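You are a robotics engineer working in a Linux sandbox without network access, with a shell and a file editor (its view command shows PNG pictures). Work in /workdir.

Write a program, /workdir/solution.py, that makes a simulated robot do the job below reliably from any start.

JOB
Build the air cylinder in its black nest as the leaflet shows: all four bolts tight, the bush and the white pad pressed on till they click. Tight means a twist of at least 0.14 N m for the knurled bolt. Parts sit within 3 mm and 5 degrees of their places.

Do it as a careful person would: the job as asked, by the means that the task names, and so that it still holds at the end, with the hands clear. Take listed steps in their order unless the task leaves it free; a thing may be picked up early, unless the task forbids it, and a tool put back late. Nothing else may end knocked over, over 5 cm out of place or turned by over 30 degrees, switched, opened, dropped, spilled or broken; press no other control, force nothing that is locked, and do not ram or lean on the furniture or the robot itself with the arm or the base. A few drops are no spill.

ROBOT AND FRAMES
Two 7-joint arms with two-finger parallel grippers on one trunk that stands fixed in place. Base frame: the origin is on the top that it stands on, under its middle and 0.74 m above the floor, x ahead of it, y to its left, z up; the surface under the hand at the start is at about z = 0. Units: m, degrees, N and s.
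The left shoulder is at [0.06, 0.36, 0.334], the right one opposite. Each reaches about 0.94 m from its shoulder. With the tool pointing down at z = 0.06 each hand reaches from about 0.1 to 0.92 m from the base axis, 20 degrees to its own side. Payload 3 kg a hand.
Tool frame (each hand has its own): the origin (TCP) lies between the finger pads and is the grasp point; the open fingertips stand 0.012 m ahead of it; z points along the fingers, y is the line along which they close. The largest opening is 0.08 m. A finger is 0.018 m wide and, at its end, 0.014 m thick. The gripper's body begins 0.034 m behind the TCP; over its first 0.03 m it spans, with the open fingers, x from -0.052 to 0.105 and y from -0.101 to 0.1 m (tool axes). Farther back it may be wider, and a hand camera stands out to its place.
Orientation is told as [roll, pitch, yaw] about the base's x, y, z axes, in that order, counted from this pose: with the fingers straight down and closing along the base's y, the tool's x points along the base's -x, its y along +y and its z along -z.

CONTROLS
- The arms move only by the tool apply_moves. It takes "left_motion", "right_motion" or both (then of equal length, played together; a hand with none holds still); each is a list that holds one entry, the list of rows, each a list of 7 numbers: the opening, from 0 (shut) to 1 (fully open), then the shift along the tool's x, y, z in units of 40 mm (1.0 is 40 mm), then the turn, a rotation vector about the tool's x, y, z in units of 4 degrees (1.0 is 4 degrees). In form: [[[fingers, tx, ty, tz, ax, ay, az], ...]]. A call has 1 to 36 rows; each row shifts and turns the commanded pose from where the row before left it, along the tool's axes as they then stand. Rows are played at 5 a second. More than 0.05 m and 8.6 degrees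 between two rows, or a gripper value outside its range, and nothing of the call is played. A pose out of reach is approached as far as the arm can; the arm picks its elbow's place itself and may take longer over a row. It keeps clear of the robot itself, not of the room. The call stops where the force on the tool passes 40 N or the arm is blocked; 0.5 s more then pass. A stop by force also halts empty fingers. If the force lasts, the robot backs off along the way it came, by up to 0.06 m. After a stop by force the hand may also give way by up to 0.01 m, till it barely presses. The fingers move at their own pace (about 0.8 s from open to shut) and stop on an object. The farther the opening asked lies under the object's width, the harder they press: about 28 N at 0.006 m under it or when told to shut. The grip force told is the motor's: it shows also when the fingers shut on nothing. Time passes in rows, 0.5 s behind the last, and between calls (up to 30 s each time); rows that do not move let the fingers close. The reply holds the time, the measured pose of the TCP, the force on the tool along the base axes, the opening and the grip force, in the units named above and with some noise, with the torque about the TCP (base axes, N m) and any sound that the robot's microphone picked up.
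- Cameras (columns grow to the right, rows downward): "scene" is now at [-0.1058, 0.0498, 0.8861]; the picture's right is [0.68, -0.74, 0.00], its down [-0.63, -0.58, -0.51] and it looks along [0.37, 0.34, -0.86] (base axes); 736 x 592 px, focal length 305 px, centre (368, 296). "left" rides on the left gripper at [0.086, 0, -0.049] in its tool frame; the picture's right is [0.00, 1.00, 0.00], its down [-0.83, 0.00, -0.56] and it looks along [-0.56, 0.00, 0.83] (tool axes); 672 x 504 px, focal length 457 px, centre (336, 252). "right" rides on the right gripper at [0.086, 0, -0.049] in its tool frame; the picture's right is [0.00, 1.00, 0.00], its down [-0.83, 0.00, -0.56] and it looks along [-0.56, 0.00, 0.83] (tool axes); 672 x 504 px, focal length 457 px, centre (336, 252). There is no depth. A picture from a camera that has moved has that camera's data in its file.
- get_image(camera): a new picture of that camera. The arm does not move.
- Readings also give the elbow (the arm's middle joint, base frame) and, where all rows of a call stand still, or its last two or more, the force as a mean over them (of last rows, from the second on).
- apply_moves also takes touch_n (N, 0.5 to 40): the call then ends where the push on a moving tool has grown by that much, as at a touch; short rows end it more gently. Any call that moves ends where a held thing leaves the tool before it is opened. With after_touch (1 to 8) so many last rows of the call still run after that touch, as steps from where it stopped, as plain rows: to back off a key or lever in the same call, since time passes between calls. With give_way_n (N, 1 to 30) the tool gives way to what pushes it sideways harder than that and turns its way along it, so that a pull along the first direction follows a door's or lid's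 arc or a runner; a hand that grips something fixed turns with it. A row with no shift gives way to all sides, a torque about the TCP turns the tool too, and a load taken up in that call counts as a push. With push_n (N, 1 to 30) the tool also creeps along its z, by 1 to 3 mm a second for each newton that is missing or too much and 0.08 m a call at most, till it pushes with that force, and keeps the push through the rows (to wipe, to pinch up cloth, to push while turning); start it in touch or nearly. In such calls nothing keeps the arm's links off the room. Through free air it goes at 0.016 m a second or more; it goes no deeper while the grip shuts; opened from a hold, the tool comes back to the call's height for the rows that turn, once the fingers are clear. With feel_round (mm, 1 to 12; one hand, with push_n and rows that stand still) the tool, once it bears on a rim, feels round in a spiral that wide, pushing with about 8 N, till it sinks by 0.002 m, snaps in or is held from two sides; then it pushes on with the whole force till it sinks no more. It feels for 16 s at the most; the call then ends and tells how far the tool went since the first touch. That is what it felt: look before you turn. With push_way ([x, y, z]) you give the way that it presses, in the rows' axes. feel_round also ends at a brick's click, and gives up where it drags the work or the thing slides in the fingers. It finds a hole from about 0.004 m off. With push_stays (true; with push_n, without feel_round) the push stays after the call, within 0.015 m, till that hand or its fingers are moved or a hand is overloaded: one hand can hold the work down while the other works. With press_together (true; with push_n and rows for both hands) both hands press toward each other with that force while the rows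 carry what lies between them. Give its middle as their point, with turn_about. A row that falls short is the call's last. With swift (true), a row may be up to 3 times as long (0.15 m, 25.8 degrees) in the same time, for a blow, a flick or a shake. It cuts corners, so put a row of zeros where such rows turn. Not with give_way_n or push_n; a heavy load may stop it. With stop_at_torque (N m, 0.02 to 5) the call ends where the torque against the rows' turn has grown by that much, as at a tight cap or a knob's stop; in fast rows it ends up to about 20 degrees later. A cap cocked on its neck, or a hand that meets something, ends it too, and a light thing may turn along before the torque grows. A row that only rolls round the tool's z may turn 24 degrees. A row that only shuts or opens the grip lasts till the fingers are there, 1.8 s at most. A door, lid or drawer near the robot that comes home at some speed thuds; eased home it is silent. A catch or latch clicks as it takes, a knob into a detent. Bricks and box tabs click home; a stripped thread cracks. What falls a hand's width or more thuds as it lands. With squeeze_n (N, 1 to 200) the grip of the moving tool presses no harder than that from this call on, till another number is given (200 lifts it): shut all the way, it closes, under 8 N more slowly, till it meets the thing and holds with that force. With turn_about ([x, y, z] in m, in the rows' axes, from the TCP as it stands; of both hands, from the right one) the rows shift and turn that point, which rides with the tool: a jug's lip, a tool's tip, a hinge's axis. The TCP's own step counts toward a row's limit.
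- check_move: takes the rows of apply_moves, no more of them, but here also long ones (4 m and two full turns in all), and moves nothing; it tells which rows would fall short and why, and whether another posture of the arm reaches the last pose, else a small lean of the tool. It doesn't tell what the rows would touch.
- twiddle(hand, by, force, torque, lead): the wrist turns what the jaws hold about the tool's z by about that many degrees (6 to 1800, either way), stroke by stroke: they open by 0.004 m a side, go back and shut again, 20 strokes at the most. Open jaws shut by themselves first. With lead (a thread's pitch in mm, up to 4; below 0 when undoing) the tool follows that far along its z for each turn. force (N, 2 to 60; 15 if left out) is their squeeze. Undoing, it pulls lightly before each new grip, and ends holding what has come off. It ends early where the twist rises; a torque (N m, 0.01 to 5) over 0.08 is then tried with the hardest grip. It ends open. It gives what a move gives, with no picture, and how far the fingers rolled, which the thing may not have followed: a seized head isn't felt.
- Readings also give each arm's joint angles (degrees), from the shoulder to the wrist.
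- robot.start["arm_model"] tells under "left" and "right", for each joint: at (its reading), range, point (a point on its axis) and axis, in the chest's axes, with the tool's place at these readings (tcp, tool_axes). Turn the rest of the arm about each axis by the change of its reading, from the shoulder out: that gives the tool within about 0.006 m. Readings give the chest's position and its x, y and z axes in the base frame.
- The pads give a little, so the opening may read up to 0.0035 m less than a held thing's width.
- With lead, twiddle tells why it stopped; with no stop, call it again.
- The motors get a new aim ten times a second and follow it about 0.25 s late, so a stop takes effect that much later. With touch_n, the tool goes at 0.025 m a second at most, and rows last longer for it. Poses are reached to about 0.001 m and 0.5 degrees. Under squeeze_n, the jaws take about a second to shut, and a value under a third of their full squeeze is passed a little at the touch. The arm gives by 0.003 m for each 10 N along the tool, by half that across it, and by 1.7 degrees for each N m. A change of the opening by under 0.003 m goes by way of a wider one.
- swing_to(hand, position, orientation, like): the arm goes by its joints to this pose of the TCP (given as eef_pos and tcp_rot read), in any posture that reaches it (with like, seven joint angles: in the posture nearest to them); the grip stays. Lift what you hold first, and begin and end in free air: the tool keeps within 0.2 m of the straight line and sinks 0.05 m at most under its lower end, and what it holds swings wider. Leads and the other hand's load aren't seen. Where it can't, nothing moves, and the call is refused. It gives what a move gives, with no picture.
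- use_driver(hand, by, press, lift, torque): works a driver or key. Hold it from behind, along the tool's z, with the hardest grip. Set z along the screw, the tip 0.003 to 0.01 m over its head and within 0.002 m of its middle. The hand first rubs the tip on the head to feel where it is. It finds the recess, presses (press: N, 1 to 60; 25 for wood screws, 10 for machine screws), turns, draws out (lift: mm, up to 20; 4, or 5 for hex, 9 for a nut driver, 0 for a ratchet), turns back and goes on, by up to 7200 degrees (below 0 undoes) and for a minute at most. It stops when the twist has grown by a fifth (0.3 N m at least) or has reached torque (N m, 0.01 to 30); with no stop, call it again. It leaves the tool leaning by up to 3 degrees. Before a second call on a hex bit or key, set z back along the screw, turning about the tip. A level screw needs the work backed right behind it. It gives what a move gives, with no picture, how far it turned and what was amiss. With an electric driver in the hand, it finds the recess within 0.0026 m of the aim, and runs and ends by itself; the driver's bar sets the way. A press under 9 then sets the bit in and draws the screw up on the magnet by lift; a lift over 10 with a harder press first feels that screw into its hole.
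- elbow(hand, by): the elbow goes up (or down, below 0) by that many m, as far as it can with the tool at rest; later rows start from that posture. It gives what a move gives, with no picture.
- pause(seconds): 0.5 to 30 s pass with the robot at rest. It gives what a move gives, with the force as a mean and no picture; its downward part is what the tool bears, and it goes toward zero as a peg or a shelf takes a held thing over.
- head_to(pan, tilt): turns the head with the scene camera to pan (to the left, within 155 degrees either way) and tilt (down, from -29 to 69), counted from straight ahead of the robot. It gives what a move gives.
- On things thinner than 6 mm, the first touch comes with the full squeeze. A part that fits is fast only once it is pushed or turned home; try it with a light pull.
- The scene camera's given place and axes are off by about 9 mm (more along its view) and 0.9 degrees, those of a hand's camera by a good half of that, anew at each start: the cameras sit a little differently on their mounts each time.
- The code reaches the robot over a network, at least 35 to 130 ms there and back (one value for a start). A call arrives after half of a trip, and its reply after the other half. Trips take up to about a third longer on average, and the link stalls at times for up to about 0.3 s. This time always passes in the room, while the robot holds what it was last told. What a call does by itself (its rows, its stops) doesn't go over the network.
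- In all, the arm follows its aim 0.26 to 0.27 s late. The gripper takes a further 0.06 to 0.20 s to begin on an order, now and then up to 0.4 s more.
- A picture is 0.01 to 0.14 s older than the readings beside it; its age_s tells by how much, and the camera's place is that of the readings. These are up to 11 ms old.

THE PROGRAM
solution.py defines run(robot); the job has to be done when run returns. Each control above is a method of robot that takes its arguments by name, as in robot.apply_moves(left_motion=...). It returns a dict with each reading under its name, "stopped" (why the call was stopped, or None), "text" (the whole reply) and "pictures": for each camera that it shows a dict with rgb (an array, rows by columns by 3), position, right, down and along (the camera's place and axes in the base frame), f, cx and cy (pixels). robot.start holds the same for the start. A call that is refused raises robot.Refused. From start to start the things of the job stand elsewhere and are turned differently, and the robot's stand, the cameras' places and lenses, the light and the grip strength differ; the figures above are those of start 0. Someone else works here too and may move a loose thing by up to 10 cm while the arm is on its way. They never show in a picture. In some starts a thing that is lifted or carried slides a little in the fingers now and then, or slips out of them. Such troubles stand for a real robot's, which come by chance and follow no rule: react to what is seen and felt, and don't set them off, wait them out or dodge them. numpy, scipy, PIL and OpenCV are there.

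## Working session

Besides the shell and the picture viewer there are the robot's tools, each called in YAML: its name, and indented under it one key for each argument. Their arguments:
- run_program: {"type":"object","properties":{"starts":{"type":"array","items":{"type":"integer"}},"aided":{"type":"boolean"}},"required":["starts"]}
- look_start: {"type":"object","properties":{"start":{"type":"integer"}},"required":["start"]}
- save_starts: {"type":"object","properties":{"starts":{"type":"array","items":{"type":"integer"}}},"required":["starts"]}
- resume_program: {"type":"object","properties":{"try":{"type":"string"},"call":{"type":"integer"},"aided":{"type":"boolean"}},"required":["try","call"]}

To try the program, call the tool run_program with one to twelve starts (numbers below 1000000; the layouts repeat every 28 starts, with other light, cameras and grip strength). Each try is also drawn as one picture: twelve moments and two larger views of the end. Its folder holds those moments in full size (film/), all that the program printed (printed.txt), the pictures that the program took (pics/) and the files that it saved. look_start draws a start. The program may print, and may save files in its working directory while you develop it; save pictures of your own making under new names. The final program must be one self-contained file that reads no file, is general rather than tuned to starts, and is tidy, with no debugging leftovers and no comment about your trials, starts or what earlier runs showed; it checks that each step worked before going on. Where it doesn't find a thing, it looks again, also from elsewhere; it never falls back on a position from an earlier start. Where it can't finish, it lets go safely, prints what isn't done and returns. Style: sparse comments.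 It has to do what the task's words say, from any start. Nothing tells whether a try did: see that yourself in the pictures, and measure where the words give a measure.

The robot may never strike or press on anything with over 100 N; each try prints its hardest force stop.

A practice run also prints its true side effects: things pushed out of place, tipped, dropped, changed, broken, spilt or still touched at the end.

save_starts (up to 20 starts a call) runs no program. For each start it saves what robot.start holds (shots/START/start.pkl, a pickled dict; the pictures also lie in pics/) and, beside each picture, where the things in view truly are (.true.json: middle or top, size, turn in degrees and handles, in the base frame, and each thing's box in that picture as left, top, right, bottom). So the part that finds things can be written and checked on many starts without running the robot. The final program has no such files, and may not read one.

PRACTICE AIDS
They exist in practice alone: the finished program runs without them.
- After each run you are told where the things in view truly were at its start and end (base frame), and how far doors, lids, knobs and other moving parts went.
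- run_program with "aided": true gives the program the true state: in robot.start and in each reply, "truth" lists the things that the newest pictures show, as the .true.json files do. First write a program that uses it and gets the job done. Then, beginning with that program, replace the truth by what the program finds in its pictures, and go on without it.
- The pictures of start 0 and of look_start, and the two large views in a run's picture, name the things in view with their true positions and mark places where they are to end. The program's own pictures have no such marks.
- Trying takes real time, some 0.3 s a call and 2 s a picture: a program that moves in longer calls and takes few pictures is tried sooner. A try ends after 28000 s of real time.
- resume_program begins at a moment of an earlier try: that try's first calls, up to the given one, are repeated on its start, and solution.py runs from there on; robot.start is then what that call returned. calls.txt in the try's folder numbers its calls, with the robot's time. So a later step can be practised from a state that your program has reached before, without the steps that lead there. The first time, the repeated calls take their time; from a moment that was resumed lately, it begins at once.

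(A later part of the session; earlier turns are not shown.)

```bash
cd /workdir; cat src/50_find.py src/60_plan.py src/70_arm.py
```

```text
# ---------------------------------------------------------------- finding things

# Each kind's colour, the height in mm at which its outline is sought, and the yaws to try.
LOOKS = {
    "leaflet": ("light", 3, np.arange(-10, 11)),
    "nest": ("dark", 7, np.arange(-90, 90, 6)),
    "rear head": ("blue", 23, np.arange(0, 90, 6)),
    "front head": ("light", 21, np.arange(0, 90, 6)),
    "bolt": ("dark", 121, [0]),
    "cushion ring": ("yellow", 9, [0]),
    "wiper ring": ("red", 8, [0]),
    "spring": ("green", 30, [0]),
    "bush": ("copper", 20, [0]),
    "magnet ring": ("dark", 8, [0]),
    "pad": ("light", 20, [0]),
    "barrel": ("light", 69, [0]),
    "piston": ("light", 13, [0]),
}
BOLT_FOOT = 6 * MM
CELL = 1.5 * MM


def unhidden(view, leaflets):
    """Pixels that show neither the robot nor a leaflet."""
    mask = view.open_pixels()
    for leaflet in leaflets:
        face = grid((0, 1.01), (-0.51, 0.52), 0.034)[..., [0, 1, 0]].reshape(-1, 3)
        face = leaflet.at + face * (LEAFLET_LEAN * LEAFLET_HEIGHT, LEAFLET_WIDTH, LEAFLET_HEIGHT) @ leaflet.axes.T
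        face = face[(face - view.eye) @ view.axes[:, 2] > 0.02]
        if len(face):
            cv2.fillConvexPoly(mask, cv2.convexHull(np.int32(view.project(face))), 0)
    return mask


def colour_share(views, name, points, leaflets=()):
    """The share of the views that have the colour at each point."""
    total, count = np.zeros((2, *points.shape[:-1]), np.float32)
    for view in views:
        pixels = view.project(points)
        shown = view.sample(unhidden(view, leaflets), pixels, cv2.INTER_NEAREST)
        total += shown * view.sample(view.colour(name), pixels)
        count += shown
    return total / np.maximum(count, min(len(views), 3) / 2 + 0.5)


def stencil(kind, yaw):
    """Weights that add up a colour inside the kind's outline and take it off around the outline."""
    shape = SHAPES[kind]
    reach = (int(shape.radius / CELL) + 5) * CELL
    points = grid((-reach, reach + CELL / 2), (-reach, reach + CELL / 2), CELL, LOOKS[kind][1] * MM) @ rz(yaw)
    face, outline = shape.holds(points), shape.bodies[0].holds(points, 0)
    around = ndimage.binary_dilation(outline, iterations=4) & ~outline
    return np.float32(face / face.sum() - around / around.sum())


def candidates(kind, views, xs, ys, leaflets=(), others=(), count=3, foot=0.0):
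    """Places within a range where a standing thing of that kind seems to be, as (merit, thing), best first."""
    colour, height, yaws = LOOKS[kind]
    points = grid(xs, ys, CELL, foot + height * MM)
    share = colour_share(views, colour, points, leaflets)
    response, best_yaw = np.zeros((2, *share.shape))
    for yaw in yaws:
        this = cv2.filter2D(share, -1, stencil(kind, yaw))
        best_yaw[this > response] = yaw
        response = np.maximum(response, this)
    for other in others:
        response[other.shape.bodies[0].holds(other.local(points) * (1, 1, 0), 5 * MM)] = 0
    found = []
    while len(found) < count and response.max() > 0.12:
        peak = np.unravel_index(response.argmax(), response.shape)
        turns = {"nest": (0, 180), "rear head": (0, 90, 180, 270)}.get(kind, (0,))
        guesses = [standing(kind, points[peak], best_yaw[peak] + turn, foot) for turn in turns]
        if kind == "rear head":
            port = MM * grid((-41, -31), (-4, 4.1), 1, 15)
            guesses = [max(guesses, key=lambda head: -colour_share(views, "wood", head.at + port @ head.axes.T).mean()
                           - colour_share(views, "blue", head.at + port @ head.axes.T).mean())]
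        doubts = level(3 * MM, (yaws[1] - yaws[0]) * 0.7 if len(yaws) > 1 else 0)
        thing, contrast = max((fit(guess, views, doubts, others) for guess in guesses), key=lambda pair: pair[1])
        found.append((response[peak] * contrast ** 2, thing))
        response[norm((points - thing.at)[..., :2]) < 1.5 * thing.shape.radius] = 0
    return sorted(found, key=lambda pair: -pair[0])


def is_gone(thing, view, others):
    """Whether the view shows bare wood where the thing should be."""
    reach = thing.shape.radius
    face = grid((-reach, reach), (-reach, reach), reach / 8, LOOKS[thing.kind][1] * MM)
    points = thing.at + face[thing.shape.holds(face)] @ thing.axes.T
    shown = view.shows(points)
    for other in others:
        shown[shown] = ~other.hides(points[shown], view.eye)
    return (shown.mean() > 0.7 and view.sample(view.colour("wood"), view.project(points[shown])).mean() > 0.7
            and fit(thing, [view], level(1.5 * MM), others)[1] < 0.22)


def table_edge(views):
    """How far to the left the table's wood is seen to go."""
    points = grid((0.1, 0.45), (0.4, 1.0), 2 * MM)
    wood = sum(view.sample(view.colour("wood") * view.open_pixels(), view.project(points)) > 0.8 for view in views)
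    rows = np.count_nonzero(wood, 0) > 20
    return points[0, np.argmin(np.append(rows, False)) - 1, 1] if rows[0] else 0.0


def clutter_heights(views, room):
    """For each cell of the table, how high things without a model may reach: up to where wood shows behind."""
    points = grid(*np.c_[FIELD_FROM, FIELD_TO][:2], VOXEL)
    woods = [np.uint8(view.colour("wood") > 0.5) * view.open_pixels() for view in views]
    woods = [cv2.erode(cv2.medianBlur(wood, 3), np.ones((5, 5))) for wood in woods]
    free = np.array([sum(view.sample(wood, view.project(points + z * UP), cv2.INTER_NEAREST)
                         for view, wood in zip(views, woods)) for z in np.arange(0, LEAFLET_HEIGHT, VOXEL)]) > 0
    heights = np.argmax(np.concatenate([free[:-2] & free[1:-1] & free[2:], np.ones_like(free[:1])]), 0) * VOXEL
    unseen = sum(view.sample(unhidden(view, room.leaflets), view.project(points), cv2.INTER_NEAREST)
                 for view in views) < 2
    x, y = points[..., 0], points[..., 1]
    gap = replace(room, blocks=(*room.blocks, *ARM_FEET)).gap(points[..., None, :], 0)
    heights[unseen | (gap < 0.012) | (x < 0.03) | (y > room.left_wall - 0.04)] = 0
    heights[(gap < 0.05) & ~ndimage.binary_opening(heights > 0, np.ones((2, 2)))] = 0
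    for leaflet in room.leaflets:
        heights[unseen & (x > leaflet.at[0]) & (y < leaflet.at[1] - LEAFLET_WIDTH - 0.05)] = LEAFLET_HEIGHT
    return heights


def clutter_field(heights):
    """Distances to the clutter. Tall things are given more room, as leads may hang from them."""
    tall = ndimage.grey_dilation(ndimage.grey_opening(heights * (heights > 0.15), size=3), size=7)
    levels = np.arange(FIELD_FROM[2], FIELD_TO[2], VOXEL)
    taken = levels < np.maximum(heights, tall)[..., None]
    return np.float32((ndimage.distance_transform_edt(~taken) - 0.6) * VOXEL)


# ---------------------------------------------------------------- choosing grips and postures

# How far below its top, in mm, the fingertips take each part, and how wide it is there.
HOLDS = {"rear head": (12, 58), "cushion ring": (5, 26), "barrel": (22, 38), "piston": (24, 10),
         "magnet ring": (7.5, 28), "spring": (16, 21.5), "front head": (12, 58), "bush": (8, 24),
         "bolt": (14, 17.6), "wiper ring": (7.5, 20), "pad": (11, 22)}
PORT_HEIGHT, PORT_ROOM = 0.012, 0.007
FINGER_PLAY, STROKE_PLAY = 0.012, 0.005
HOVER = 0.07
RELAY_COST, COST_LIMIT = 2.0, 30.0


@dataclass(eq=False)
class Grip:
    """A part as it sits in the tool frame."""
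    held: Thing
    width: float
    cost: float

    def tool_for(self, thing, spin=0.0):
        axes = thing.axes @ rz(spin) @ self.held.axes.T
        return thing.at - axes @ self.held.at, axes


@cache
def grips(kind, depth=None):
    """The ways to hold a part, the plainest first."""
    depth, width = depth or MM * HOLDS[kind][0], MM * HOLDS[kind][1]
    height, inset, found = SHAPES[kind].height, min(depth / 2, TIP), []
    for turn, pitch in itertools.product(range(0, 360, 90) if kind == "rear head" else [0], range(-60, 61, 6)):
        axes, over_port = tool_axes(turn, pitch), turn % 180 > 0
        corner = inset * np.cos(np.radians(pitch)) + 7.5 * MM * abs(np.sin(np.radians(pitch)))
        contact = max(min(height - depth + corner, height - 2.5 * MM), corner + 1.5 * MM)
        tip = PORT_HEIGHT * UP - PORT_ROOM * axes[:, 2] if over_port else contact * UP + inset * axes[:, 2]
        held = standing(kind, (0, 0)).in_tool(tip - TIP * axes[:, 2], axes)
        found.append(Grip(held, width, over_port + 0.4 * bool(pitch) + abs(pitch) / 20))
    return sorted(found, key=lambda grip: grip.cost)


@dataclass(eq=False)
class Site:
    """Where a part is taken or put: the heights that the hand may come down from, the better first,
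    the work that the fingers may come close to, and how far the part is to be turned either way."""
    thing: Thing
    rises: tuple
    work: tuple = ()
    spins: tuple = ()
    sweep: float = 0.0


@dataclass
class Stance:
    """A tool pose at a site, reached straight down from a posture that lies higher by the rise."""
    hand: str
    grip: Grip
    thing: Thing
    at: np.ndarray
    axes: np.ndarray
    rise: float
    posture: np.ndarray
    cost: float
    sweep: float

    def gap(self, thing):
        """How near the arm comes to a thing."""
        balls = hand_balls(self.hand, self.grip.width + FINGER_PLAY)
        links = arm_balls(self.hand, lowered(self.hand, self.posture[None], self.rise)[-1, 0])
        centres, radii = np.vstack([placed(balls, self.at, self.axes), links]), np.r_[balls[:, 3], ARM_R]
        return (block_gaps(thing.blocks(), centres).min(-1) - radii).min()


def followed(hand, q, ats, axes):
    """The postures that an arm goes through as its tool follows some poses."""
    passed = []
    for at, goal in zip(ats, axes):
        for _ in range(2):
            J, (p, R) = jacobian(hand, q), tool_pose(hand, q)
            error = np.c_[at - p, np.cross(R, goal, axis=-2).sum(-1) / 2]
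            q = q + np.degrees(J.swapaxes(1, 2) @ np.linalg.solve(J @ J.swapaxes(1, 2) + 1e-5 * np.eye(6),
                                                                  error[..., None]))[..., 0]
        passed.append(q)
    return np.array(passed)


def lowered(hand, q, drop):
    at, axes = tool_pose(hand, q[0])
    return followed(hand, q, between(at, at - drop * UP, 0.025), itertools.repeat(axes))


def strain(q):
    """A cost that grows near the joints' limits and away from the plain elbow-up posture."""
    room = np.minimum(q - np.maximum(Q_MIN, (-180, -180, -180, 34, -180, -180, -360)), Q_MAX - q)
    room = (room * (1, 1, 1, 1.6, 1, 1, 0.7)).min(-1)
    cost = 3 * np.clip(1 - room / 20, 0, 1) ** 2 + np.abs(q[..., 2]) / 90 + np.abs(q[..., 4]) / 150
    return np.where(room > 4, cost, np.inf)


def crowding(gap, enough):
    return np.where(gap >= 0, 2 * np.clip(1 - gap / enough, 0, 1) ** 2, np.inf)


def best_stance(hand, room, grip, site, limit=COST_LIMIT):
    """The cheapest stance with that grip; None if none is under the limit."""
    spins = site.spins or np.arange(0, 360, {"rear head": 360, "front head": 90}.get(site.thing.kind, 7.5))
    middle = int(np.ceil(site.sweep / 18))
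    ats, axes = grip.tool_for(site.thing, np.add.outer(spins, np.linspace(-1, 1, 2 * middle + 1) * site.sweep))
    usable = (np.abs(axes[:, 0, 2, 1]) < 0.1) & (axes[:, 0, 2, 2] < -0.45)
    ats, axes, best = ats[usable], axes[usable], None
    if not usable.any() or limit <= 0:
        return None
    balls = hand_balls(hand, grip.width + (STROKE_PLAY if site.sweep else FINGER_PLAY))
    centres = placed(balls, ats, axes)
    close = np.min([centres[..., 2], *np.moveaxis(block_gaps(site.work, centres), -1, 0)], (0, 2)) - balls[:, 3]
    gap = np.minimum(room.gap(centres, balls[:, 3]).min(1), close[:, balls[:, 2] < -0.035].min(1))
    cramp = np.where(close.min(1) < 1.5 * MM * bool(site.sweep), np.inf, crowding(gap - 3 * MM, 0.015))
    for (extra, rise), k in itertools.product(enumerate(site.rises), np.argsort(cramp)):
        cost, pose = cramp[k] + 1.5 * extra, (ats[k, middle], axes[k, middle])
        q = postures(hand, pose[0] + rise * UP, pose[1], 3.0) if cost < limit else np.zeros((0, 7))
        q = q[cost + strain(q) + 0.2 < limit]
        if not len(q):
            continue
        passed = lowered(hand, q, rise)
        costs = cost + np.abs(np.diff(passed, axis=0)).max((0, 2)) / 20
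        swept = [followed(hand, passed[-1], ats[k, middle::way], axes[k, middle::way])[-1] for way in (1, -1) if middle]
        passed = np.array([passed[0], passed[len(passed) // 2], passed[-1], *swept])
        costs += strain(passed).max(0) * (2 if site.sweep else 1)
        passed, costs = passed[:, costs < limit], costs[costs < limit]
        if len(costs):
            costs += crowding(room.spare(hand, passed).min(0), 0.025)
            if costs.min() < limit:
                limit = costs.min()
                best = Stance(hand, grip, site.thing, *pose, rise, passed[0, costs.argmin()], limit, site.sweep)
    return best


@dataclass
class Move:
    """One carry of a part. Its cost includes the carries that have to follow."""
    take: Stance
    put: Stance
    cost: float


class Planner:
    """Plans the moves of one part, in the rooms that the two arms have."""

    def __init__(self, rooms, work):
        self.rooms, self.work, self.known = rooms, work, {}

    def site(self, thing):
        low = HOLDS[thing.kind][0] * MM + 0.018
        return Site(thing, (HOVER,) if thing.kind == "bolt" else (HOVER, low), self.work)

    def stance(self, hand, grip, site, limit):
        stance, tried = self.known.get((hand, grip, site.thing), (None, 0))
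        if not stance and limit > tried:
            stance = best_stance(hand, self.rooms[hand], grip, site, limit)
            self.known[hand, grip, site.thing] = stance, limit
        return stance if stance and stance.cost < limit else None

    def direct(self, part, goal, limit=COST_LIMIT):
        best = None
        for grip, hand in itertools.product(grips(part.kind), HANDS):
            put = self.stance(hand, grip, goal, limit - grip.cost)
            take = put and self.stance(hand, grip, self.site(part), limit - grip.cost - put.cost)
            if take:
                limit = grip.cost + take.cost + put.cost
                best = Move(take, put, limit)
        return best

    def relay(self, part, spots, goal=None, limit=COST_LIMIT):
        """To the one of the free spots from which the goal is reached best."""
        lift, best = self.direct(part, self.site(part), 2 * (limit - RELAY_COST)), None
        for spot in spots if lift else ():
            cost = RELAY_COST + lift.cost / 2
            put = self.stance(lift.take.hand, lift.take.grip, self.site(spot), limit - cost)
            onward = put and goal and self.direct(spot, goal, limit - cost - put.cost)
            if onward or put and not goal:
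                limit = cost + put.cost + (onward.cost if onward else 0)
                best = Move(lift.take, put, limit)
        return best


def turning_stance(rooms, site, heading):
    """The stance for the longest strokes on a bolt that lies in that heading from the rod."""
    best, limit = None, COST_LIMIT
    for sweep, grip, hand in itertools.product((50, 40, 30, 20), grips("bolt", 9 * MM), HANDS):
        spins = [heading + side + aside for side in (0, 180) for aside in range(sweep - 50, 51 - sweep, 10)]
        cost = 2 * grip.cost + 100 / sweep
        if stance := best_stance(hand, rooms[hand], grip, replace(site, spins=spins, sweep=sweep), limit - cost):
            best, limit = stance, stance.cost + cost
    return best


def free_spots(room, kind, ys, shun=()):
    """Some places on the table, well apart, with room for a part and the hand."""
    points = grid((0.16, 0.47), ys, 0.01).reshape(-1, 1, 3)
    gap = replace(room, blocks=(*room.blocks, *ARM_FEET)).gap(points + 5 * MM * UP, SHAPES[kind].radius)
    merit = np.minimum(gap, 0.04) + 0.5 * np.minimum(room.gap(points + 0.1 * UP, 0), 0.13)
    merit[gap < 0.015] = 0
    for place in shun:
        merit[norm((points[:, 0] - place)[:, :2]) < 0.14] = 0
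    spots = []
    while len(spots) < 8 and merit.max() > 0:
        spots.append(points[merit.argmax(), 0])
        merit[norm(points[:, 0] - spots[-1]) < 0.07] = 0
    yaws = {"rear head": range(0, 360, 30), "front head": range(0, 90, 30)}.get(kind, [0])
    return [standing(kind, spot, yaw) for spot in spots for yaw in yaws]


# ---------------------------------------------------------------- driving an arm

class Arm:
    """One arm with its gripper and camera. The readings are shared with the other arm."""

    def __init__(self, robot, hand, readings):
        self.robot, self.hand, self.readings = robot, hand, readings
        self.opening, self.held, self.lens = FULL_OPENING, None, np.zeros(6)
        self.aim, self.aim_axes, self.bias = self.at, self.axes, []

    @property
    def q(self):
        return vec(self.readings[self.hand + "_joint angles"])

    @property
    def at(self):
        return vec(self.readings[self.hand + "_eef_pos"])

    @property
    def axes(self):
        return Rotation.from_euler("xyz", self.readings[self.hand + "_tcp_rot"], degrees=True).as_matrix() @ DOWN

    @property
    def width(self):
        return self.readings[self.hand + "_width"]

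    @property
    def load(self):
        return self.held.carried(self.at, self.axes)

    def balls(self):
        return np.c_[arm_balls(self.hand, self.q), ARM_R]

    def call(self, control, **arguments):
        reply = getattr(self.robot, control)(**arguments)
        self.readings.update(reply)
        if reply["stopped"] or control == "twiddle" or "push_n" in arguments:
            self.aim = self.at
            if control != "apply_moves" or norm(turn_of(self.axes.T @ self.aim_axes)) > 1.5:
                self.aim_axes = self.axes
        if self.held and self.width < (HOLDS[self.held.kind][1] - 6) * MM:
            raise Dropped(f"the {self.held.kind} is not in the fingers")
        return reply

    def play(self, rows, **options):
        rows = [[float(self.opening / FULL_OPENING), *map(float, row)] for row in rows]
        return self.call("apply_moves", **{self.hand + "_motion": [rows]}, **options)

    def go(self, at, axes=None, speed=0.1, **options):
        """Straight to a pose; tells whether the way was free."""
        axes = self.aim_axes if axes is None else axes
        shift, turn = (at - self.aim) @ self.aim_axes, turn_of(self.aim_axes.T @ axes)
        count = min(int(max(norm(shift) / speed * 5, norm(turn) / 6)) + 1, 36)
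        self.aim, self.aim_axes = at, axes
        rows = [vec(shift @ turned(turn * k / count) / 0.04, turn / 4) / count for k in range(count)]
        return not self.play(rows, **options)["stopped"]

    def rise_to(self, z, speed=0.1):
        if z > self.aim[2]:
            self.go(vec(self.aim[:2], z), speed=speed)

    def push(self, force, seconds=1.0, **options):
        way = (-UP @ self.aim_axes).tolist()
        return self.play([np.zeros(6)] * int(5 * seconds), push_n=force, push_way=way, **options)

    def grip(self, opening, **options):
        self.opening = min(opening, FULL_OPENING)
        self.play([np.zeros(6)] * 2, **options)

    def swing(self, goal, room):
        """By a clear path of short joint moves to a posture."""
        fingers = [[0, side * (self.width / 2 + 9 * MM), z, 14 * MM] for side in (1, -1) for z in (0, -0.02)]
        balls = np.vstack([PALM * vec(SIDE[self.hand], 1), fingers] + ([self.held.balls()[::2]] if self.held else []))

        def spare(q, margin):
            centres = placed(balls, *tool_pose(self.hand, q))
            gap = np.minimum(room.gap(centres, balls[:, 3]), (centres[..., 2] - balls[:, 3]).min(-1))
            return np.minimum(room.spare(self.hand, q), (gap - margin) * 0.015 / margin)

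        path = (find_path(self.q, goal, partial(spare, margin=0.05), 120)
                or find_path(self.q, goal, partial(spare, margin=0.015), 900))
        if not path:
            raise Trouble(f"the {self.hand} arm finds no clear way")
        for start, node in zip([self.q, *path], path):
            elbow = link_frames(self.hand, between(start, node, 3))[0][:, 3]
            count = int(max(norm(np.diff(elbow, axis=0)).sum() / 0.07, np.abs(node - start).max() / 60)) + 1
            for q in np.linspace(start, node, count + 1)[1:]:
                self.stride(q)

    def stride(self, q, halvings=2):
        """To a posture nearby. What the robot refuses is done in halves, and at last in a straight line."""
        at, axes = tool_pose(self.hand, q)
        angles = Rotation.from_matrix(axes @ DOWN).as_euler("xyz", degrees=True)
        try:
            if not self.call("swing_to", hand=self.hand, position=at.tolist(), orientation=angles.tolist(),
                             like=q.tolist())["stopped"]:
                self.aim, self.aim_axes = at, axes
        except self.robot.Refused:
            for half in ((self.q + q) / 2, q) if halvings else ():
                self.stride(half, halvings - 1)
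            if not halvings:
                self.go(at, axes)
        if norm(self.at - at) > 0.012:
            self.aim, self.aim_axes = self.at, self.axes
            raise Trouble(f"the {self.hand} arm was stopped on its way")

    def picture(self, others):
        self.call("pause", seconds=0.5)
        picture = self.robot.get_image(camera=self.hand)["pictures"][self.hand]
        self.bias.append(picture["position"] - self.at - self.axes @ CAMERA_AT)
        picture = dict(picture, position=picture["position"] - np.median(self.bias, 0))
        return View(picture, self.lens, self.width, np.vstack([others, self.balls()[:len(BALL_R)]]))
```

```bash
cd /workdir; cat src/80_job.py; cat dev/e8.py
```

```text
# ---------------------------------------------------------------- the job

@dataclass
class Step:
    """A part, the built thing that it is aimed at, and heights of its foot in mm:
    where it first meets the work, where the hand lets go, and where it ends."""
    kind: str
    guide: str
    meets: float
    release: float
    seat: float
    corner: int = None

    @property
    def name(self):
        return self.kind if self.corner is None else f"{self.kind} {self.corner + 1}"

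    @property
    def offset(self):
        return np.zeros(3) if self.corner is None else vec(BOLT_HOLES[self.corner], 0) * MM


STEPS = [
    Step("rear head", "nest", 18, 8, 8),
    Step("cushion ring", "rear head", 30, 28.6, 22),
    Step("barrel", "rear head", 32, 26, 26),
    Step("piston", "barrel", 96, 32, 32),
    Step("magnet ring", "piston", 144, 110, 46),
    Step("spring", "piston", 144, 84, 55),
    Step("front head", "barrel", 144, 90, 90),
    Step("bush", "piston", 144, 100, 100),
    *[Step("bolt", "front head", 112, 24, 24, corner) for corner in range(4)],
    Step("wiper ring", "piston", 144, 132, 121),
    Step("pad", "piston", 144, 132, 132),
]
ATTEMPTS = 7


class Job:
    def __init__(self, robot):
        readings = dict(robot.start)
        self.arms = {hand: Arm(robot, hand, readings) for hand in HANDS}
        front = max((arm.balls() @ (1, 0, 0, 1)).max() for arm in self.arms.values())
        self.base = Room(1.0, front + 0.02, blocks=(block((0.55, 0), LEAFLET_HEIGHT + 0.02, (0.3, 1)),))
        self.fixtures, self.loose, self.lost, self.built = [], [], [], {}

    # ------------------------------------------------------------ getting about and looking

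    def others(self, *without):
        return [thing for thing in (*self.fixtures, *self.loose, *self.built.values()) if thing not in without]

    def other_arm(self, hand):
        return self.arms[HANDS[hand == "left"]]

    def room(self, hand, *without, other_posture=PARKED):
        balls = np.c_[arm_balls(self.other_arm(hand).hand, other_posture), ARM_R + 0.01]
        blocks = [part for thing in self.others(*without) for part in thing.blocks()]
        return replace(self.base, blocks=(*self.base.blocks, *blocks), balls=np.vstack([MAST, balls]))

    def swing(self, hand, posture):
        arm, other = self.arms[hand], self.other_arm(hand)
        if np.abs(other.q - PARKED).max() > 6:
            other.swing(PARKED, self.room(other.hand, other_posture=arm.q))
        arm.swing(posture, self.room(hand))

    def look(self, hand):
        """A picture. Parts that it shows to have left their places are noted as lost."""
        arm = self.arms[hand]
        view = arm.picture(np.vstack([MAST, self.other_arm(hand).balls()]))
        for part in list(self.loose):
            if is_gone(part, view, self.others(part) + ([arm.load] if arm.held else [])):
                self.loose.remove(part)
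                self.lost.append(part)
        return view

    def viewpoint(self, hand, eye, yaw, pitch):
        """The cost of bringing the camera to a place, and the posture for it."""
        room, axes = self.room(hand), tool_axes(yaw, pitch)
        at, balls = eye - axes @ CAMERA_AT, hand_balls(hand, FULL_OPENING)
        q = postures(hand, at, axes, 4.0)
        if not len(q) or room.gap(placed(balls, at, axes), balls[:, 3]) < 0.02:
            return np.inf, None
        cost = strain(q) + crowding(room.spare(hand, q), 0.02) + norm(q - self.arms[hand].q) / 90
        return cost.min(), q[cost.argmin()]

    def views_from(self, hand, places):
        """Pictures from those of the camera places (x, y, z, yaw, pitch) that the arm reaches."""
        views = []
        for *eye, yaw, pitch in places:
            cost, posture = self.viewpoint(hand, eye, yaw, pitch)
            if np.isfinite(cost):
                with suppress(Trouble):
                    self.swing(hand, posture)
                    views.append(self.look(hand))
        return views

    def views_of(self, point, count=3, distance=0.34):
        """Pictures of a point from several sides."""
        places = [vec(point - distance * (tool_axes(yaw, pitch) @ CAMERA_AXES)[:, 2], yaw, pitch)
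                  for yaw in range(-180, 180, 30) for pitch in (8, 34, 54)]
        views = []
        for _ in range(count):
            options = [(self.viewpoint(hand, place[:3], *place[3:])[0], hand, place) for hand in HANDS for place in places]
            _, hand, place = min(options, key=lambda option: option[0] + 1.5 * (self.arms[option[1]].at[2] > 0.6))
            self.arms[hand].grip(FULL_OPENING)
            views += self.views_from(hand, [place])
            places = [other for other in places if norm((other - place)[:3]) > 0.3 * distance]
        return views

    def survey(self):
        for arm in self.arms.values():
            arm.go(arm.at + vec(-0.3 * max(arm.at[0] - 0.4, 0), 0, 0.1))
        views = self.views_from("left", [(0.28, 0.32, 0.48, 0, 34)])
        self.base.left_wall = (self.arms["left"].balls() @ (0, 1, 0, 1)).max()
        for x, yaw, pitch in (0.34, -60, 5), (0.3, 20, 24), (0.25, 0, 34):
            self.base.left_wall = wall = max(table_edge(views) - 0.01, self.base.left_wall)
            views += self.views_from("left", [(x, wall - 0.165, 0.45, yaw, pitch)])
        views += self.views_from("left", [(0.37, wall - 0.36, 0.44, 0, 44), (0.34, wall - 0.56, 0.42, 60, 5),
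                                          (0.25, 0.12, 0.48, 0, 34)])
        views += self.views_from("right", [(0.3, -0.42, 0.5, 0, 34), (0.25, -0.1, 0.48, 0, 34),
                                           (0.32, 0.2, 0.48, 0, 34), (0.34, 0.22, 0.42, -40, 5),
                                           (0.39, 0.1, 0.44, 20, 44), (0.36, 0, 0.42, 70, 5)])
        calibrate(views, [arm.lens for arm in self.arms.values()])
        wall = table_edge(views) + 2 * MM
        nest = candidates("nest", views, (0.05, 0.6), (-0.3, wall))[0][1]
        leaflet = candidates("leaflet", views, (0.3, 0.65), (nest.at[1] - 0.35, wall))[0][1]
        self.base = Room(wall, leaflet.at[0] + LEAFLET_DEPTH, (leaflet,))
        self.built = {"nest": nest}
        for kind in list(LOOKS)[2:]:
            count = sum(step.kind == kind for step in STEPS)
            found = candidates(kind, views, (0.02, 0.62), (nest.at[1] - 0.52, wall), (leaflet,), self.others(),
                               count + 2, BOLT_FOOT * (kind == "bolt"))
            self.loose += [pair[1] for pair in found[:count]]
        bolts = np.array([thing.at for thing in self.loose if thing.kind == "bolt"])
        row = np.linalg.svd(bolts - bolts.mean(0))[2][0]
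        self.fixtures = [standing("bolt block", bolts.mean(0), np.degrees(np.arctan2(row[1], row[0])))]
        self.base.clutter = clutter_field(clutter_heights(views, replace(self.room("left"), balls=MAST)))

    def search(self, part):
        """Finds a lost part again."""
        views = []
        for distance, reach in (0.32, 0.14), (0.45, 0.3):
            views += self.views_of(part.middle * (1, 1, 0), 3, distance)
            xs, ys = part.middle[:2, None] + (-reach, reach)
            found = candidates(part.kind, views, xs, ys, self.base.leaflets, self.others(), 4,
                               BOLT_FOOT * (part.kind == "bolt"))
            if found and found[0][0] > 0.03:
                self.lost.remove(part)
                self.loose.append(found[0][1])
                return
        raise Trouble(f"the {part.kind} is nowhere to be seen")

    # ------------------------------------------------------------ planning

    def place_of(self, step, height):
        guide, square = self.built[step.guide], self.built.get("rear head", self.built["nest"])
        return standing(step.kind, guide.top + guide.axes @ step.offset, square.yaw, height * MM)

    def work_site(self, thing, **options):
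        work = [part for name, built in self.built.items() if built is not thing for part in built.blocks()]
        top = max(built.top[2] for built in self.built.values())
        return Site(thing, tuple(top - thing.at[2] + vec(0.035, 0.015)), work, **options)

    def plan(self, step):
        """The next move: the part to its place, or to a better spot, or a part that is in the way to a free one."""
        goal, nest = self.work_site(self.place_of(step, step.release)), self.built["nest"]

        def planner(*without):
            return Planner({hand: self.room(hand, *without, *self.built.values()) for hand in HANDS}, goal.work)

        def spots(part, *shun):
            room = replace(self.room("left", part), balls=MAST)
            return free_spots(room, part.kind, (nest.at[1] - 0.33, room.left_wall), shun)

        def best_move(part, limit, *without):
            ways = planner(part, *without)
            direct = ways.direct(part, goal, limit)
            return ways.relay(part, spots(part), goal, direct.cost - 0.5 if direct else limit) or direct

        move = None
        for part in [part for part in self.loose if part.kind == step.kind]:
            move = best_move(part, move.cost if move else COST_LIMIT) or move
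        ideal = best_move(part, move.cost - 5 if move else COST_LIMIT, *[t for t in self.loose if t.kind != "bolt"])
        for other in self.loose if ideal else ():
            if other.kind not in (step.kind, "bolt") and min(ideal.take.gap(other), ideal.put.gap(other)) < 0.012:
                move = planner(other).relay(other, spots(other, part.at, ideal.put.at)) or move
        if not move:
            raise Trouble(f"no arm gets at the {step.kind}")
        return move

    # ------------------------------------------------------------ handling

    def locate(self, thing, view, shift, others=()):
        """Corrects a standing thing's place from a view, if that shows it."""
        turn = 3 * thing.shape.bodies[0].half.any()
        seen, contrast = fit(thing, [view], level(shift, turn), [*self.others(thing), *others])
        if contrast > 0.24:
            thing.at, thing.axes = seen.at, seen.axes
        return contrast > 0.24

    def take(self, stance):
        arm, part = self.arms[stance.hand], stance.thing
        planned = replace(part)
        arm.grip(FULL_OPENING)
        self.swing(arm.hand, stance.posture)
        low = min(HOLDS[part.kind][0] * MM + 0.012, stance.rise)
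        for height, shift in (low, 4 * MM), (0, 2 * MM):
            view = self.look(arm.hand)
            if not self.lost and not self.locate(part, view, shift):
                self.loose.remove(part)
                self.lost.append(part)
            if self.lost:
                raise Trouble(f"the {self.lost[0].kind} is no longer where it was")
            turn = part.axes @ planned.axes.T
            at, axes = part.at + turn @ (stance.at - planned.at), turn @ stance.axes
            if not height:
                arm.opening = stance.grip.width + FINGER_PLAY
                arm.go(at + low * UP, axes)
            if not arm.go(at + height * UP, axes, touch_n=6) and arm.at[2] > at[2] + 1.5 * MM:
                raise Trouble(f"the hand met something above the {part.kind}")
        held = part.in_tool(arm.at, arm.axes)
        held.at[1] -= held.middle[1]
        arm.grip(0)
        self.loose.remove(part)
        arm.held = held
        arm.go(at + stance.rise * UP, axes, speed=0.05)
        self.measure_held(arm, self.look(arm.hand))

    def measure_held(self, arm, view):
        """The held part as a view shows it. It counts as having slid only if that matches clearly better."""
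        held = arm.held.carried(view.tcp, view.tool)
        x, y, z = view.tool.T
        fits = []
        for shift, turn in (0.4 * MM, 0.4), (4 * MM, 5):
            doubts = twists([shift * x, shift * z, 0.4 * MM * y], [turn * y, 0.4 * x, 0.4 * z])[[0, 3, 1, 2, 4, 5]]
            doubts[:, :3] += np.cross(np.radians(doubts[:, 3:]), held.middle - view.tcp)
            fits.append(fit(held, [view], doubts, self.others()))
        held = fits[fits[1][1] > fits[0][1] + 0.08][0]
        arm.held = held.in_tool(view.tcp, view.tool)
        return held

    def pose_for(self, arm, goal):
        """The tool pose, near the present one, that has the held part at a goal."""
        held = arm.held.carried(arm.aim, arm.aim_axes)
        upright = Rotation.align_vectors(goal.axis, held.axis)[0].as_matrix()
        yaw = Thing(goal.kind, held.at, upright @ held.axes).yaw
        axes = rz(wrap(goal.yaw - yaw, 90) * goal.shape.bodies[0].half.any()) @ upright @ arm.aim_axes
        return goal.at - axes @ arm.held.at, axes

    def let_go(self, arm, height):
        part, arm.held = arm.load, None
        arm.grip(arm.width + 0.008)
        arm.rise_to(height)
        arm.grip(FULL_OPENING)
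        return part

    def set_down(self, stance):
        arm = self.arms[stance.hand]
        self.swing(arm.hand, stance.posture)
        self.measure_held(arm, self.look(arm.hand))
        at, axes = self.pose_for(arm, stance.thing)
        arm.go(at + 0.02 * UP, axes)
        arm.go(at - 6 * MM * UP, axes, speed=0.015, touch_n=3)
        self.let_go(arm, stance.at[2] + stance.rise)
        self.loose.append(stance.thing)
        self.locate(stance.thing, self.look(arm.hand), 4 * MM)

    def put(self, step, stance):
        arm = self.arms[stance.hand]
        self.swing(arm.hand, stance.posture)
        for above in (7, 4):
            view = self.look(arm.hand)
            self.locate(self.built[step.guide], view, 2 * MM, [self.measure_held(arm, view)])
            at, axes = self.pose_for(arm, self.place_of(step, step.meets + above))
            arm.go(vec(at[:2], max(arm.aim[2], at[2])), axes)
            arm.go(at, axes, speed=0.05)
        arm.go(at + (step.release - 6 * (step.release == step.seat) - step.meets - above) * MM * UP, axes, speed=0.02, touch_n=6)
        self.measure_held(arm, self.look(arm.hand))
        if step.release == step.seat:
            arm.push(10, feel_round=3) if arm.load.at[2] > (step.meets - 3) * MM else arm.push(10)
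        part = self.let_go(arm, stance.at[2] + stance.rise)
        self.built[step.name] = done = self.place_of(step, step.seat)
        if step.kind in ("bolt", "bush", "pad"):
            done.at[2] = part.at[2]
        view = self.look(arm.hand)
        fit(done, [view], twists([6 * MM * UP, *0.7 * MM * np.eye(3)[:2]]), self.others(done))
        if step.kind not in ("magnet ring", "spring"):
            self.locate(done, view, 1.5 * MM)

    def hover(self, site, grip):
        """Brings the better arm over a built part."""
        rooms = {hand: self.room(hand, *self.built.values()) for hand in HANDS}
        stances = [stance for hand in HANDS if (stance := best_stance(hand, rooms[hand], grip, site))]
        if not stances:
            raise Trouble(f"no arm gets at the {site.thing.kind}")
        stance = min(stances, key=lambda stance: stance.cost + (self.arms[stance.hand].at[2] > 0.6))
        self.swing(stance.hand, stance.posture)
        before = site.thing.top
        self.locate(site.thing, self.look(stance.hand), 1.5 * MM)
        stance.at += site.thing.top - before
        return self.arms[stance.hand], stance

    def press(self, step):
        part = self.built[step.name]
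        opening = 0.013 * (step.kind != "pad")
        grip = Grip(standing(part.kind, (0, 0)).in_tool((part.shape.height + TIP + MM) * UP, DOWN), opening - FINGER_PLAY, 0)
        arm, stance = self.hover(self.work_site(part), grip)
        arm.grip(opening)
        arm.go(stance.at - 4 * MM * UP, stance.axes, touch_n=5)
        for force in (10, 15, 20, 25, 30):
            arm.push(force)
        arm.rise_to(stance.at[2] + stance.rise)
        arm.grip(FULL_OPENING)
        self.look(arm.hand)

    def tighten(self, step):
        bolt = self.built[step.name]
        grip = Grip(standing("bolt", (0, 0)).in_tool((bolt.shape.height + TIP - 0.011) * UP, DOWN), 0.012, 0)
        across = np.degrees(np.arctan2(step.offset[1], step.offset[0]))
        site = replace(self.work_site(bolt, spins=(across, across + 180), roll=45), rises=(0.04, 0.025))
        arm, stance = self.hover(site, grip)
        arm.grip(0.026)
        arm.go(stance.at, stance.axes, touch_n=5)
        for by in (20, 40, 80, 160, 360, 720, 1800, 1800, 1800):
            reply = arm.call("twiddle", hand=arm.hand, by=by, force=15, torque=0.18, lead=1.0)
            print(reply["text"][:80], reply["text"][-300:]) if by == 20 or reply["stopped"] else 0
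            self.look(arm.hand)
            if reply["stopped"]:
                break
        arm.rise_to(stance.at[2] + stance.rise)
        arm.grip(FULL_OPENING)

    def retreat(self):
        """After a mishap: the hands go up, and a part that has left one is noted as lost."""
        for arm in self.arms.values():
            if arm.held:
                self.lost.append(arm.load)
                arm.held = None
            if arm.at[2] < 0.1:
                arm.rise_to(arm.at[2] + 0.04)

    def do(self, step):
        for _ in range(ATTEMPTS):
            try:
                while self.lost:
                    self.search(self.lost[0])
                move = self.plan(step)
                self.take(move.take)
                if move.put.thing.at[2] == 0:
                    self.set_down(move.put)
                    continue
                self.put(step, move.put)
                break
            except Trouble as trouble:
                print(f"{step.name}: {trouble}")
                self.retreat()
        else:
            raise Trouble(f"the {step.name} is not in place")
        if step.kind in ("bush", "pad"):
            self.press(step)
        if step.corner == 3:
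            for bolt in STEPS[8:12]:
                self.tighten(bolt)


def run(robot):
    job = Job(robot)
    job.survey()
    for step in STEPS:
        job.do(step)
def _stroke(arm, bolt, sweep, speed, shut, first, **k):
    up = UP @ arm.aim_axes; n = int(np.ceil(2 * sweep / speed)); o, c = .0227 / .08, shut / .08
    fwd = vec(-0.6 * MM * up / .04, -2 * sweep * up / 4) / n
    rows = [vec(o, fwd * 0)] + [vec(o, -fwd * (.5 if first else 1))] * n + [vec(o, fwd * 0), vec(c, fwd * 0)] + [vec(c, fwd)] * n
    about = (vec(bolt.at[:2], arm.aim[2]) - arm.aim) @ arm.aim_axes
    return arm.call('apply_moves', **{arm.hand + '_motion': [np.array(rows).tolist()]}, turn_about=about.tolist(), **({'swift': True} if speed > 8.6 else {}), **k)
def _tighten(s, step, final):
    bolt = s.built[step.name]; rooms = {h: s.room(h, *s.built.values()) for h in HANDS}
    z = bolt.at[2]; bolt.at[2] = .018
    st = turning_stance(rooms, replace(s.work_site(bolt), rises=(.035,)), np.degrees(np.arctan2(step.offset[1], step.offset[0]))); bolt.at[2] = z
    arm = s.arms[st.hand]; LOG('>> tighten', step.name, st.sweep, st.posture.round()); s.swing(st.hand, st.posture)
    before = bolt.at.copy(); s.locate(bolt, s.look(st.hand), 1.5 * MM); at = st.at + bolt.at - before
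    arm.grip(.0237); arm.go(at, st.axes, touch_n=5)
    speed, shut = [(17, .0145), (25, .0145), (25, .0135), (17, .0)][step.corner]
    for k in range(50 * (not final)):
        r = _stroke(arm, bolt, st.sweep, speed, shut, k == 0, stop_at_torque=0.12)
        if k % 6 == 0 or r['stopped']:
            v = s.look(st.hand); bolt.at[2] = fit(bolt, [v], twists([3 * MM * UP, *0.5 * MM * np.eye(3)[:2]]), s.others(bolt))[0].at[2]
        if r['stopped']:
            if bolt.at[2] < .0188: break
            arm.grip(.0237); arm.go(at, st.axes); _stroke(arm, bolt, st.sweep, 8.5, shut, True)
    for k in range(4 * final):
        up = UP @ arm.aim_axes; about = ((vec(bolt.at[:2], arm.aim[2]) - arm.aim) @ arm.aim_axes).tolist()
        arm.play([vec(0, 0, 0, 7.5 * up / 4)] * 4, turn_about=about); arm.grip(0)
        r = arm.play([vec(0, 0, 0, -2 * up / 4)] * 30, turn_about=about, stop_at_torque=.2)
        LOG('   Tz', [arm.call('pause', seconds=.5)[arm.hand + '_ft_torque'][2] for _ in range(4)])
        fit(bolt, [s.look(st.hand)], level(MM), s.others(bolt))
        if r['stopped']: break
        arm.grip(.0237); arm.aim, arm.aim_axes = arm.at, arm.axes; arm.go(at, st.axes)
    LOG('   head', [(t['centre'], t['yaw'], t['tilt']) for t in _last['truth'] if 'head' in t['name']])
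    arm.grip(.0237); bolt.at[2] = .018
    arm.rise_to(at[2] + st.rise); arm.grip(.08)
def _do(s, step):
    if step is not STEPS[11]: return
    s.built[step.name] = s.place_of(step, 24); s.loose = [t for t in s.loose if t.kind != 'bolt']
    for final in (0, 1, 1):
        for b in STEPS[8:12]: _tighten(s, b, final)
Job.do = _do
```

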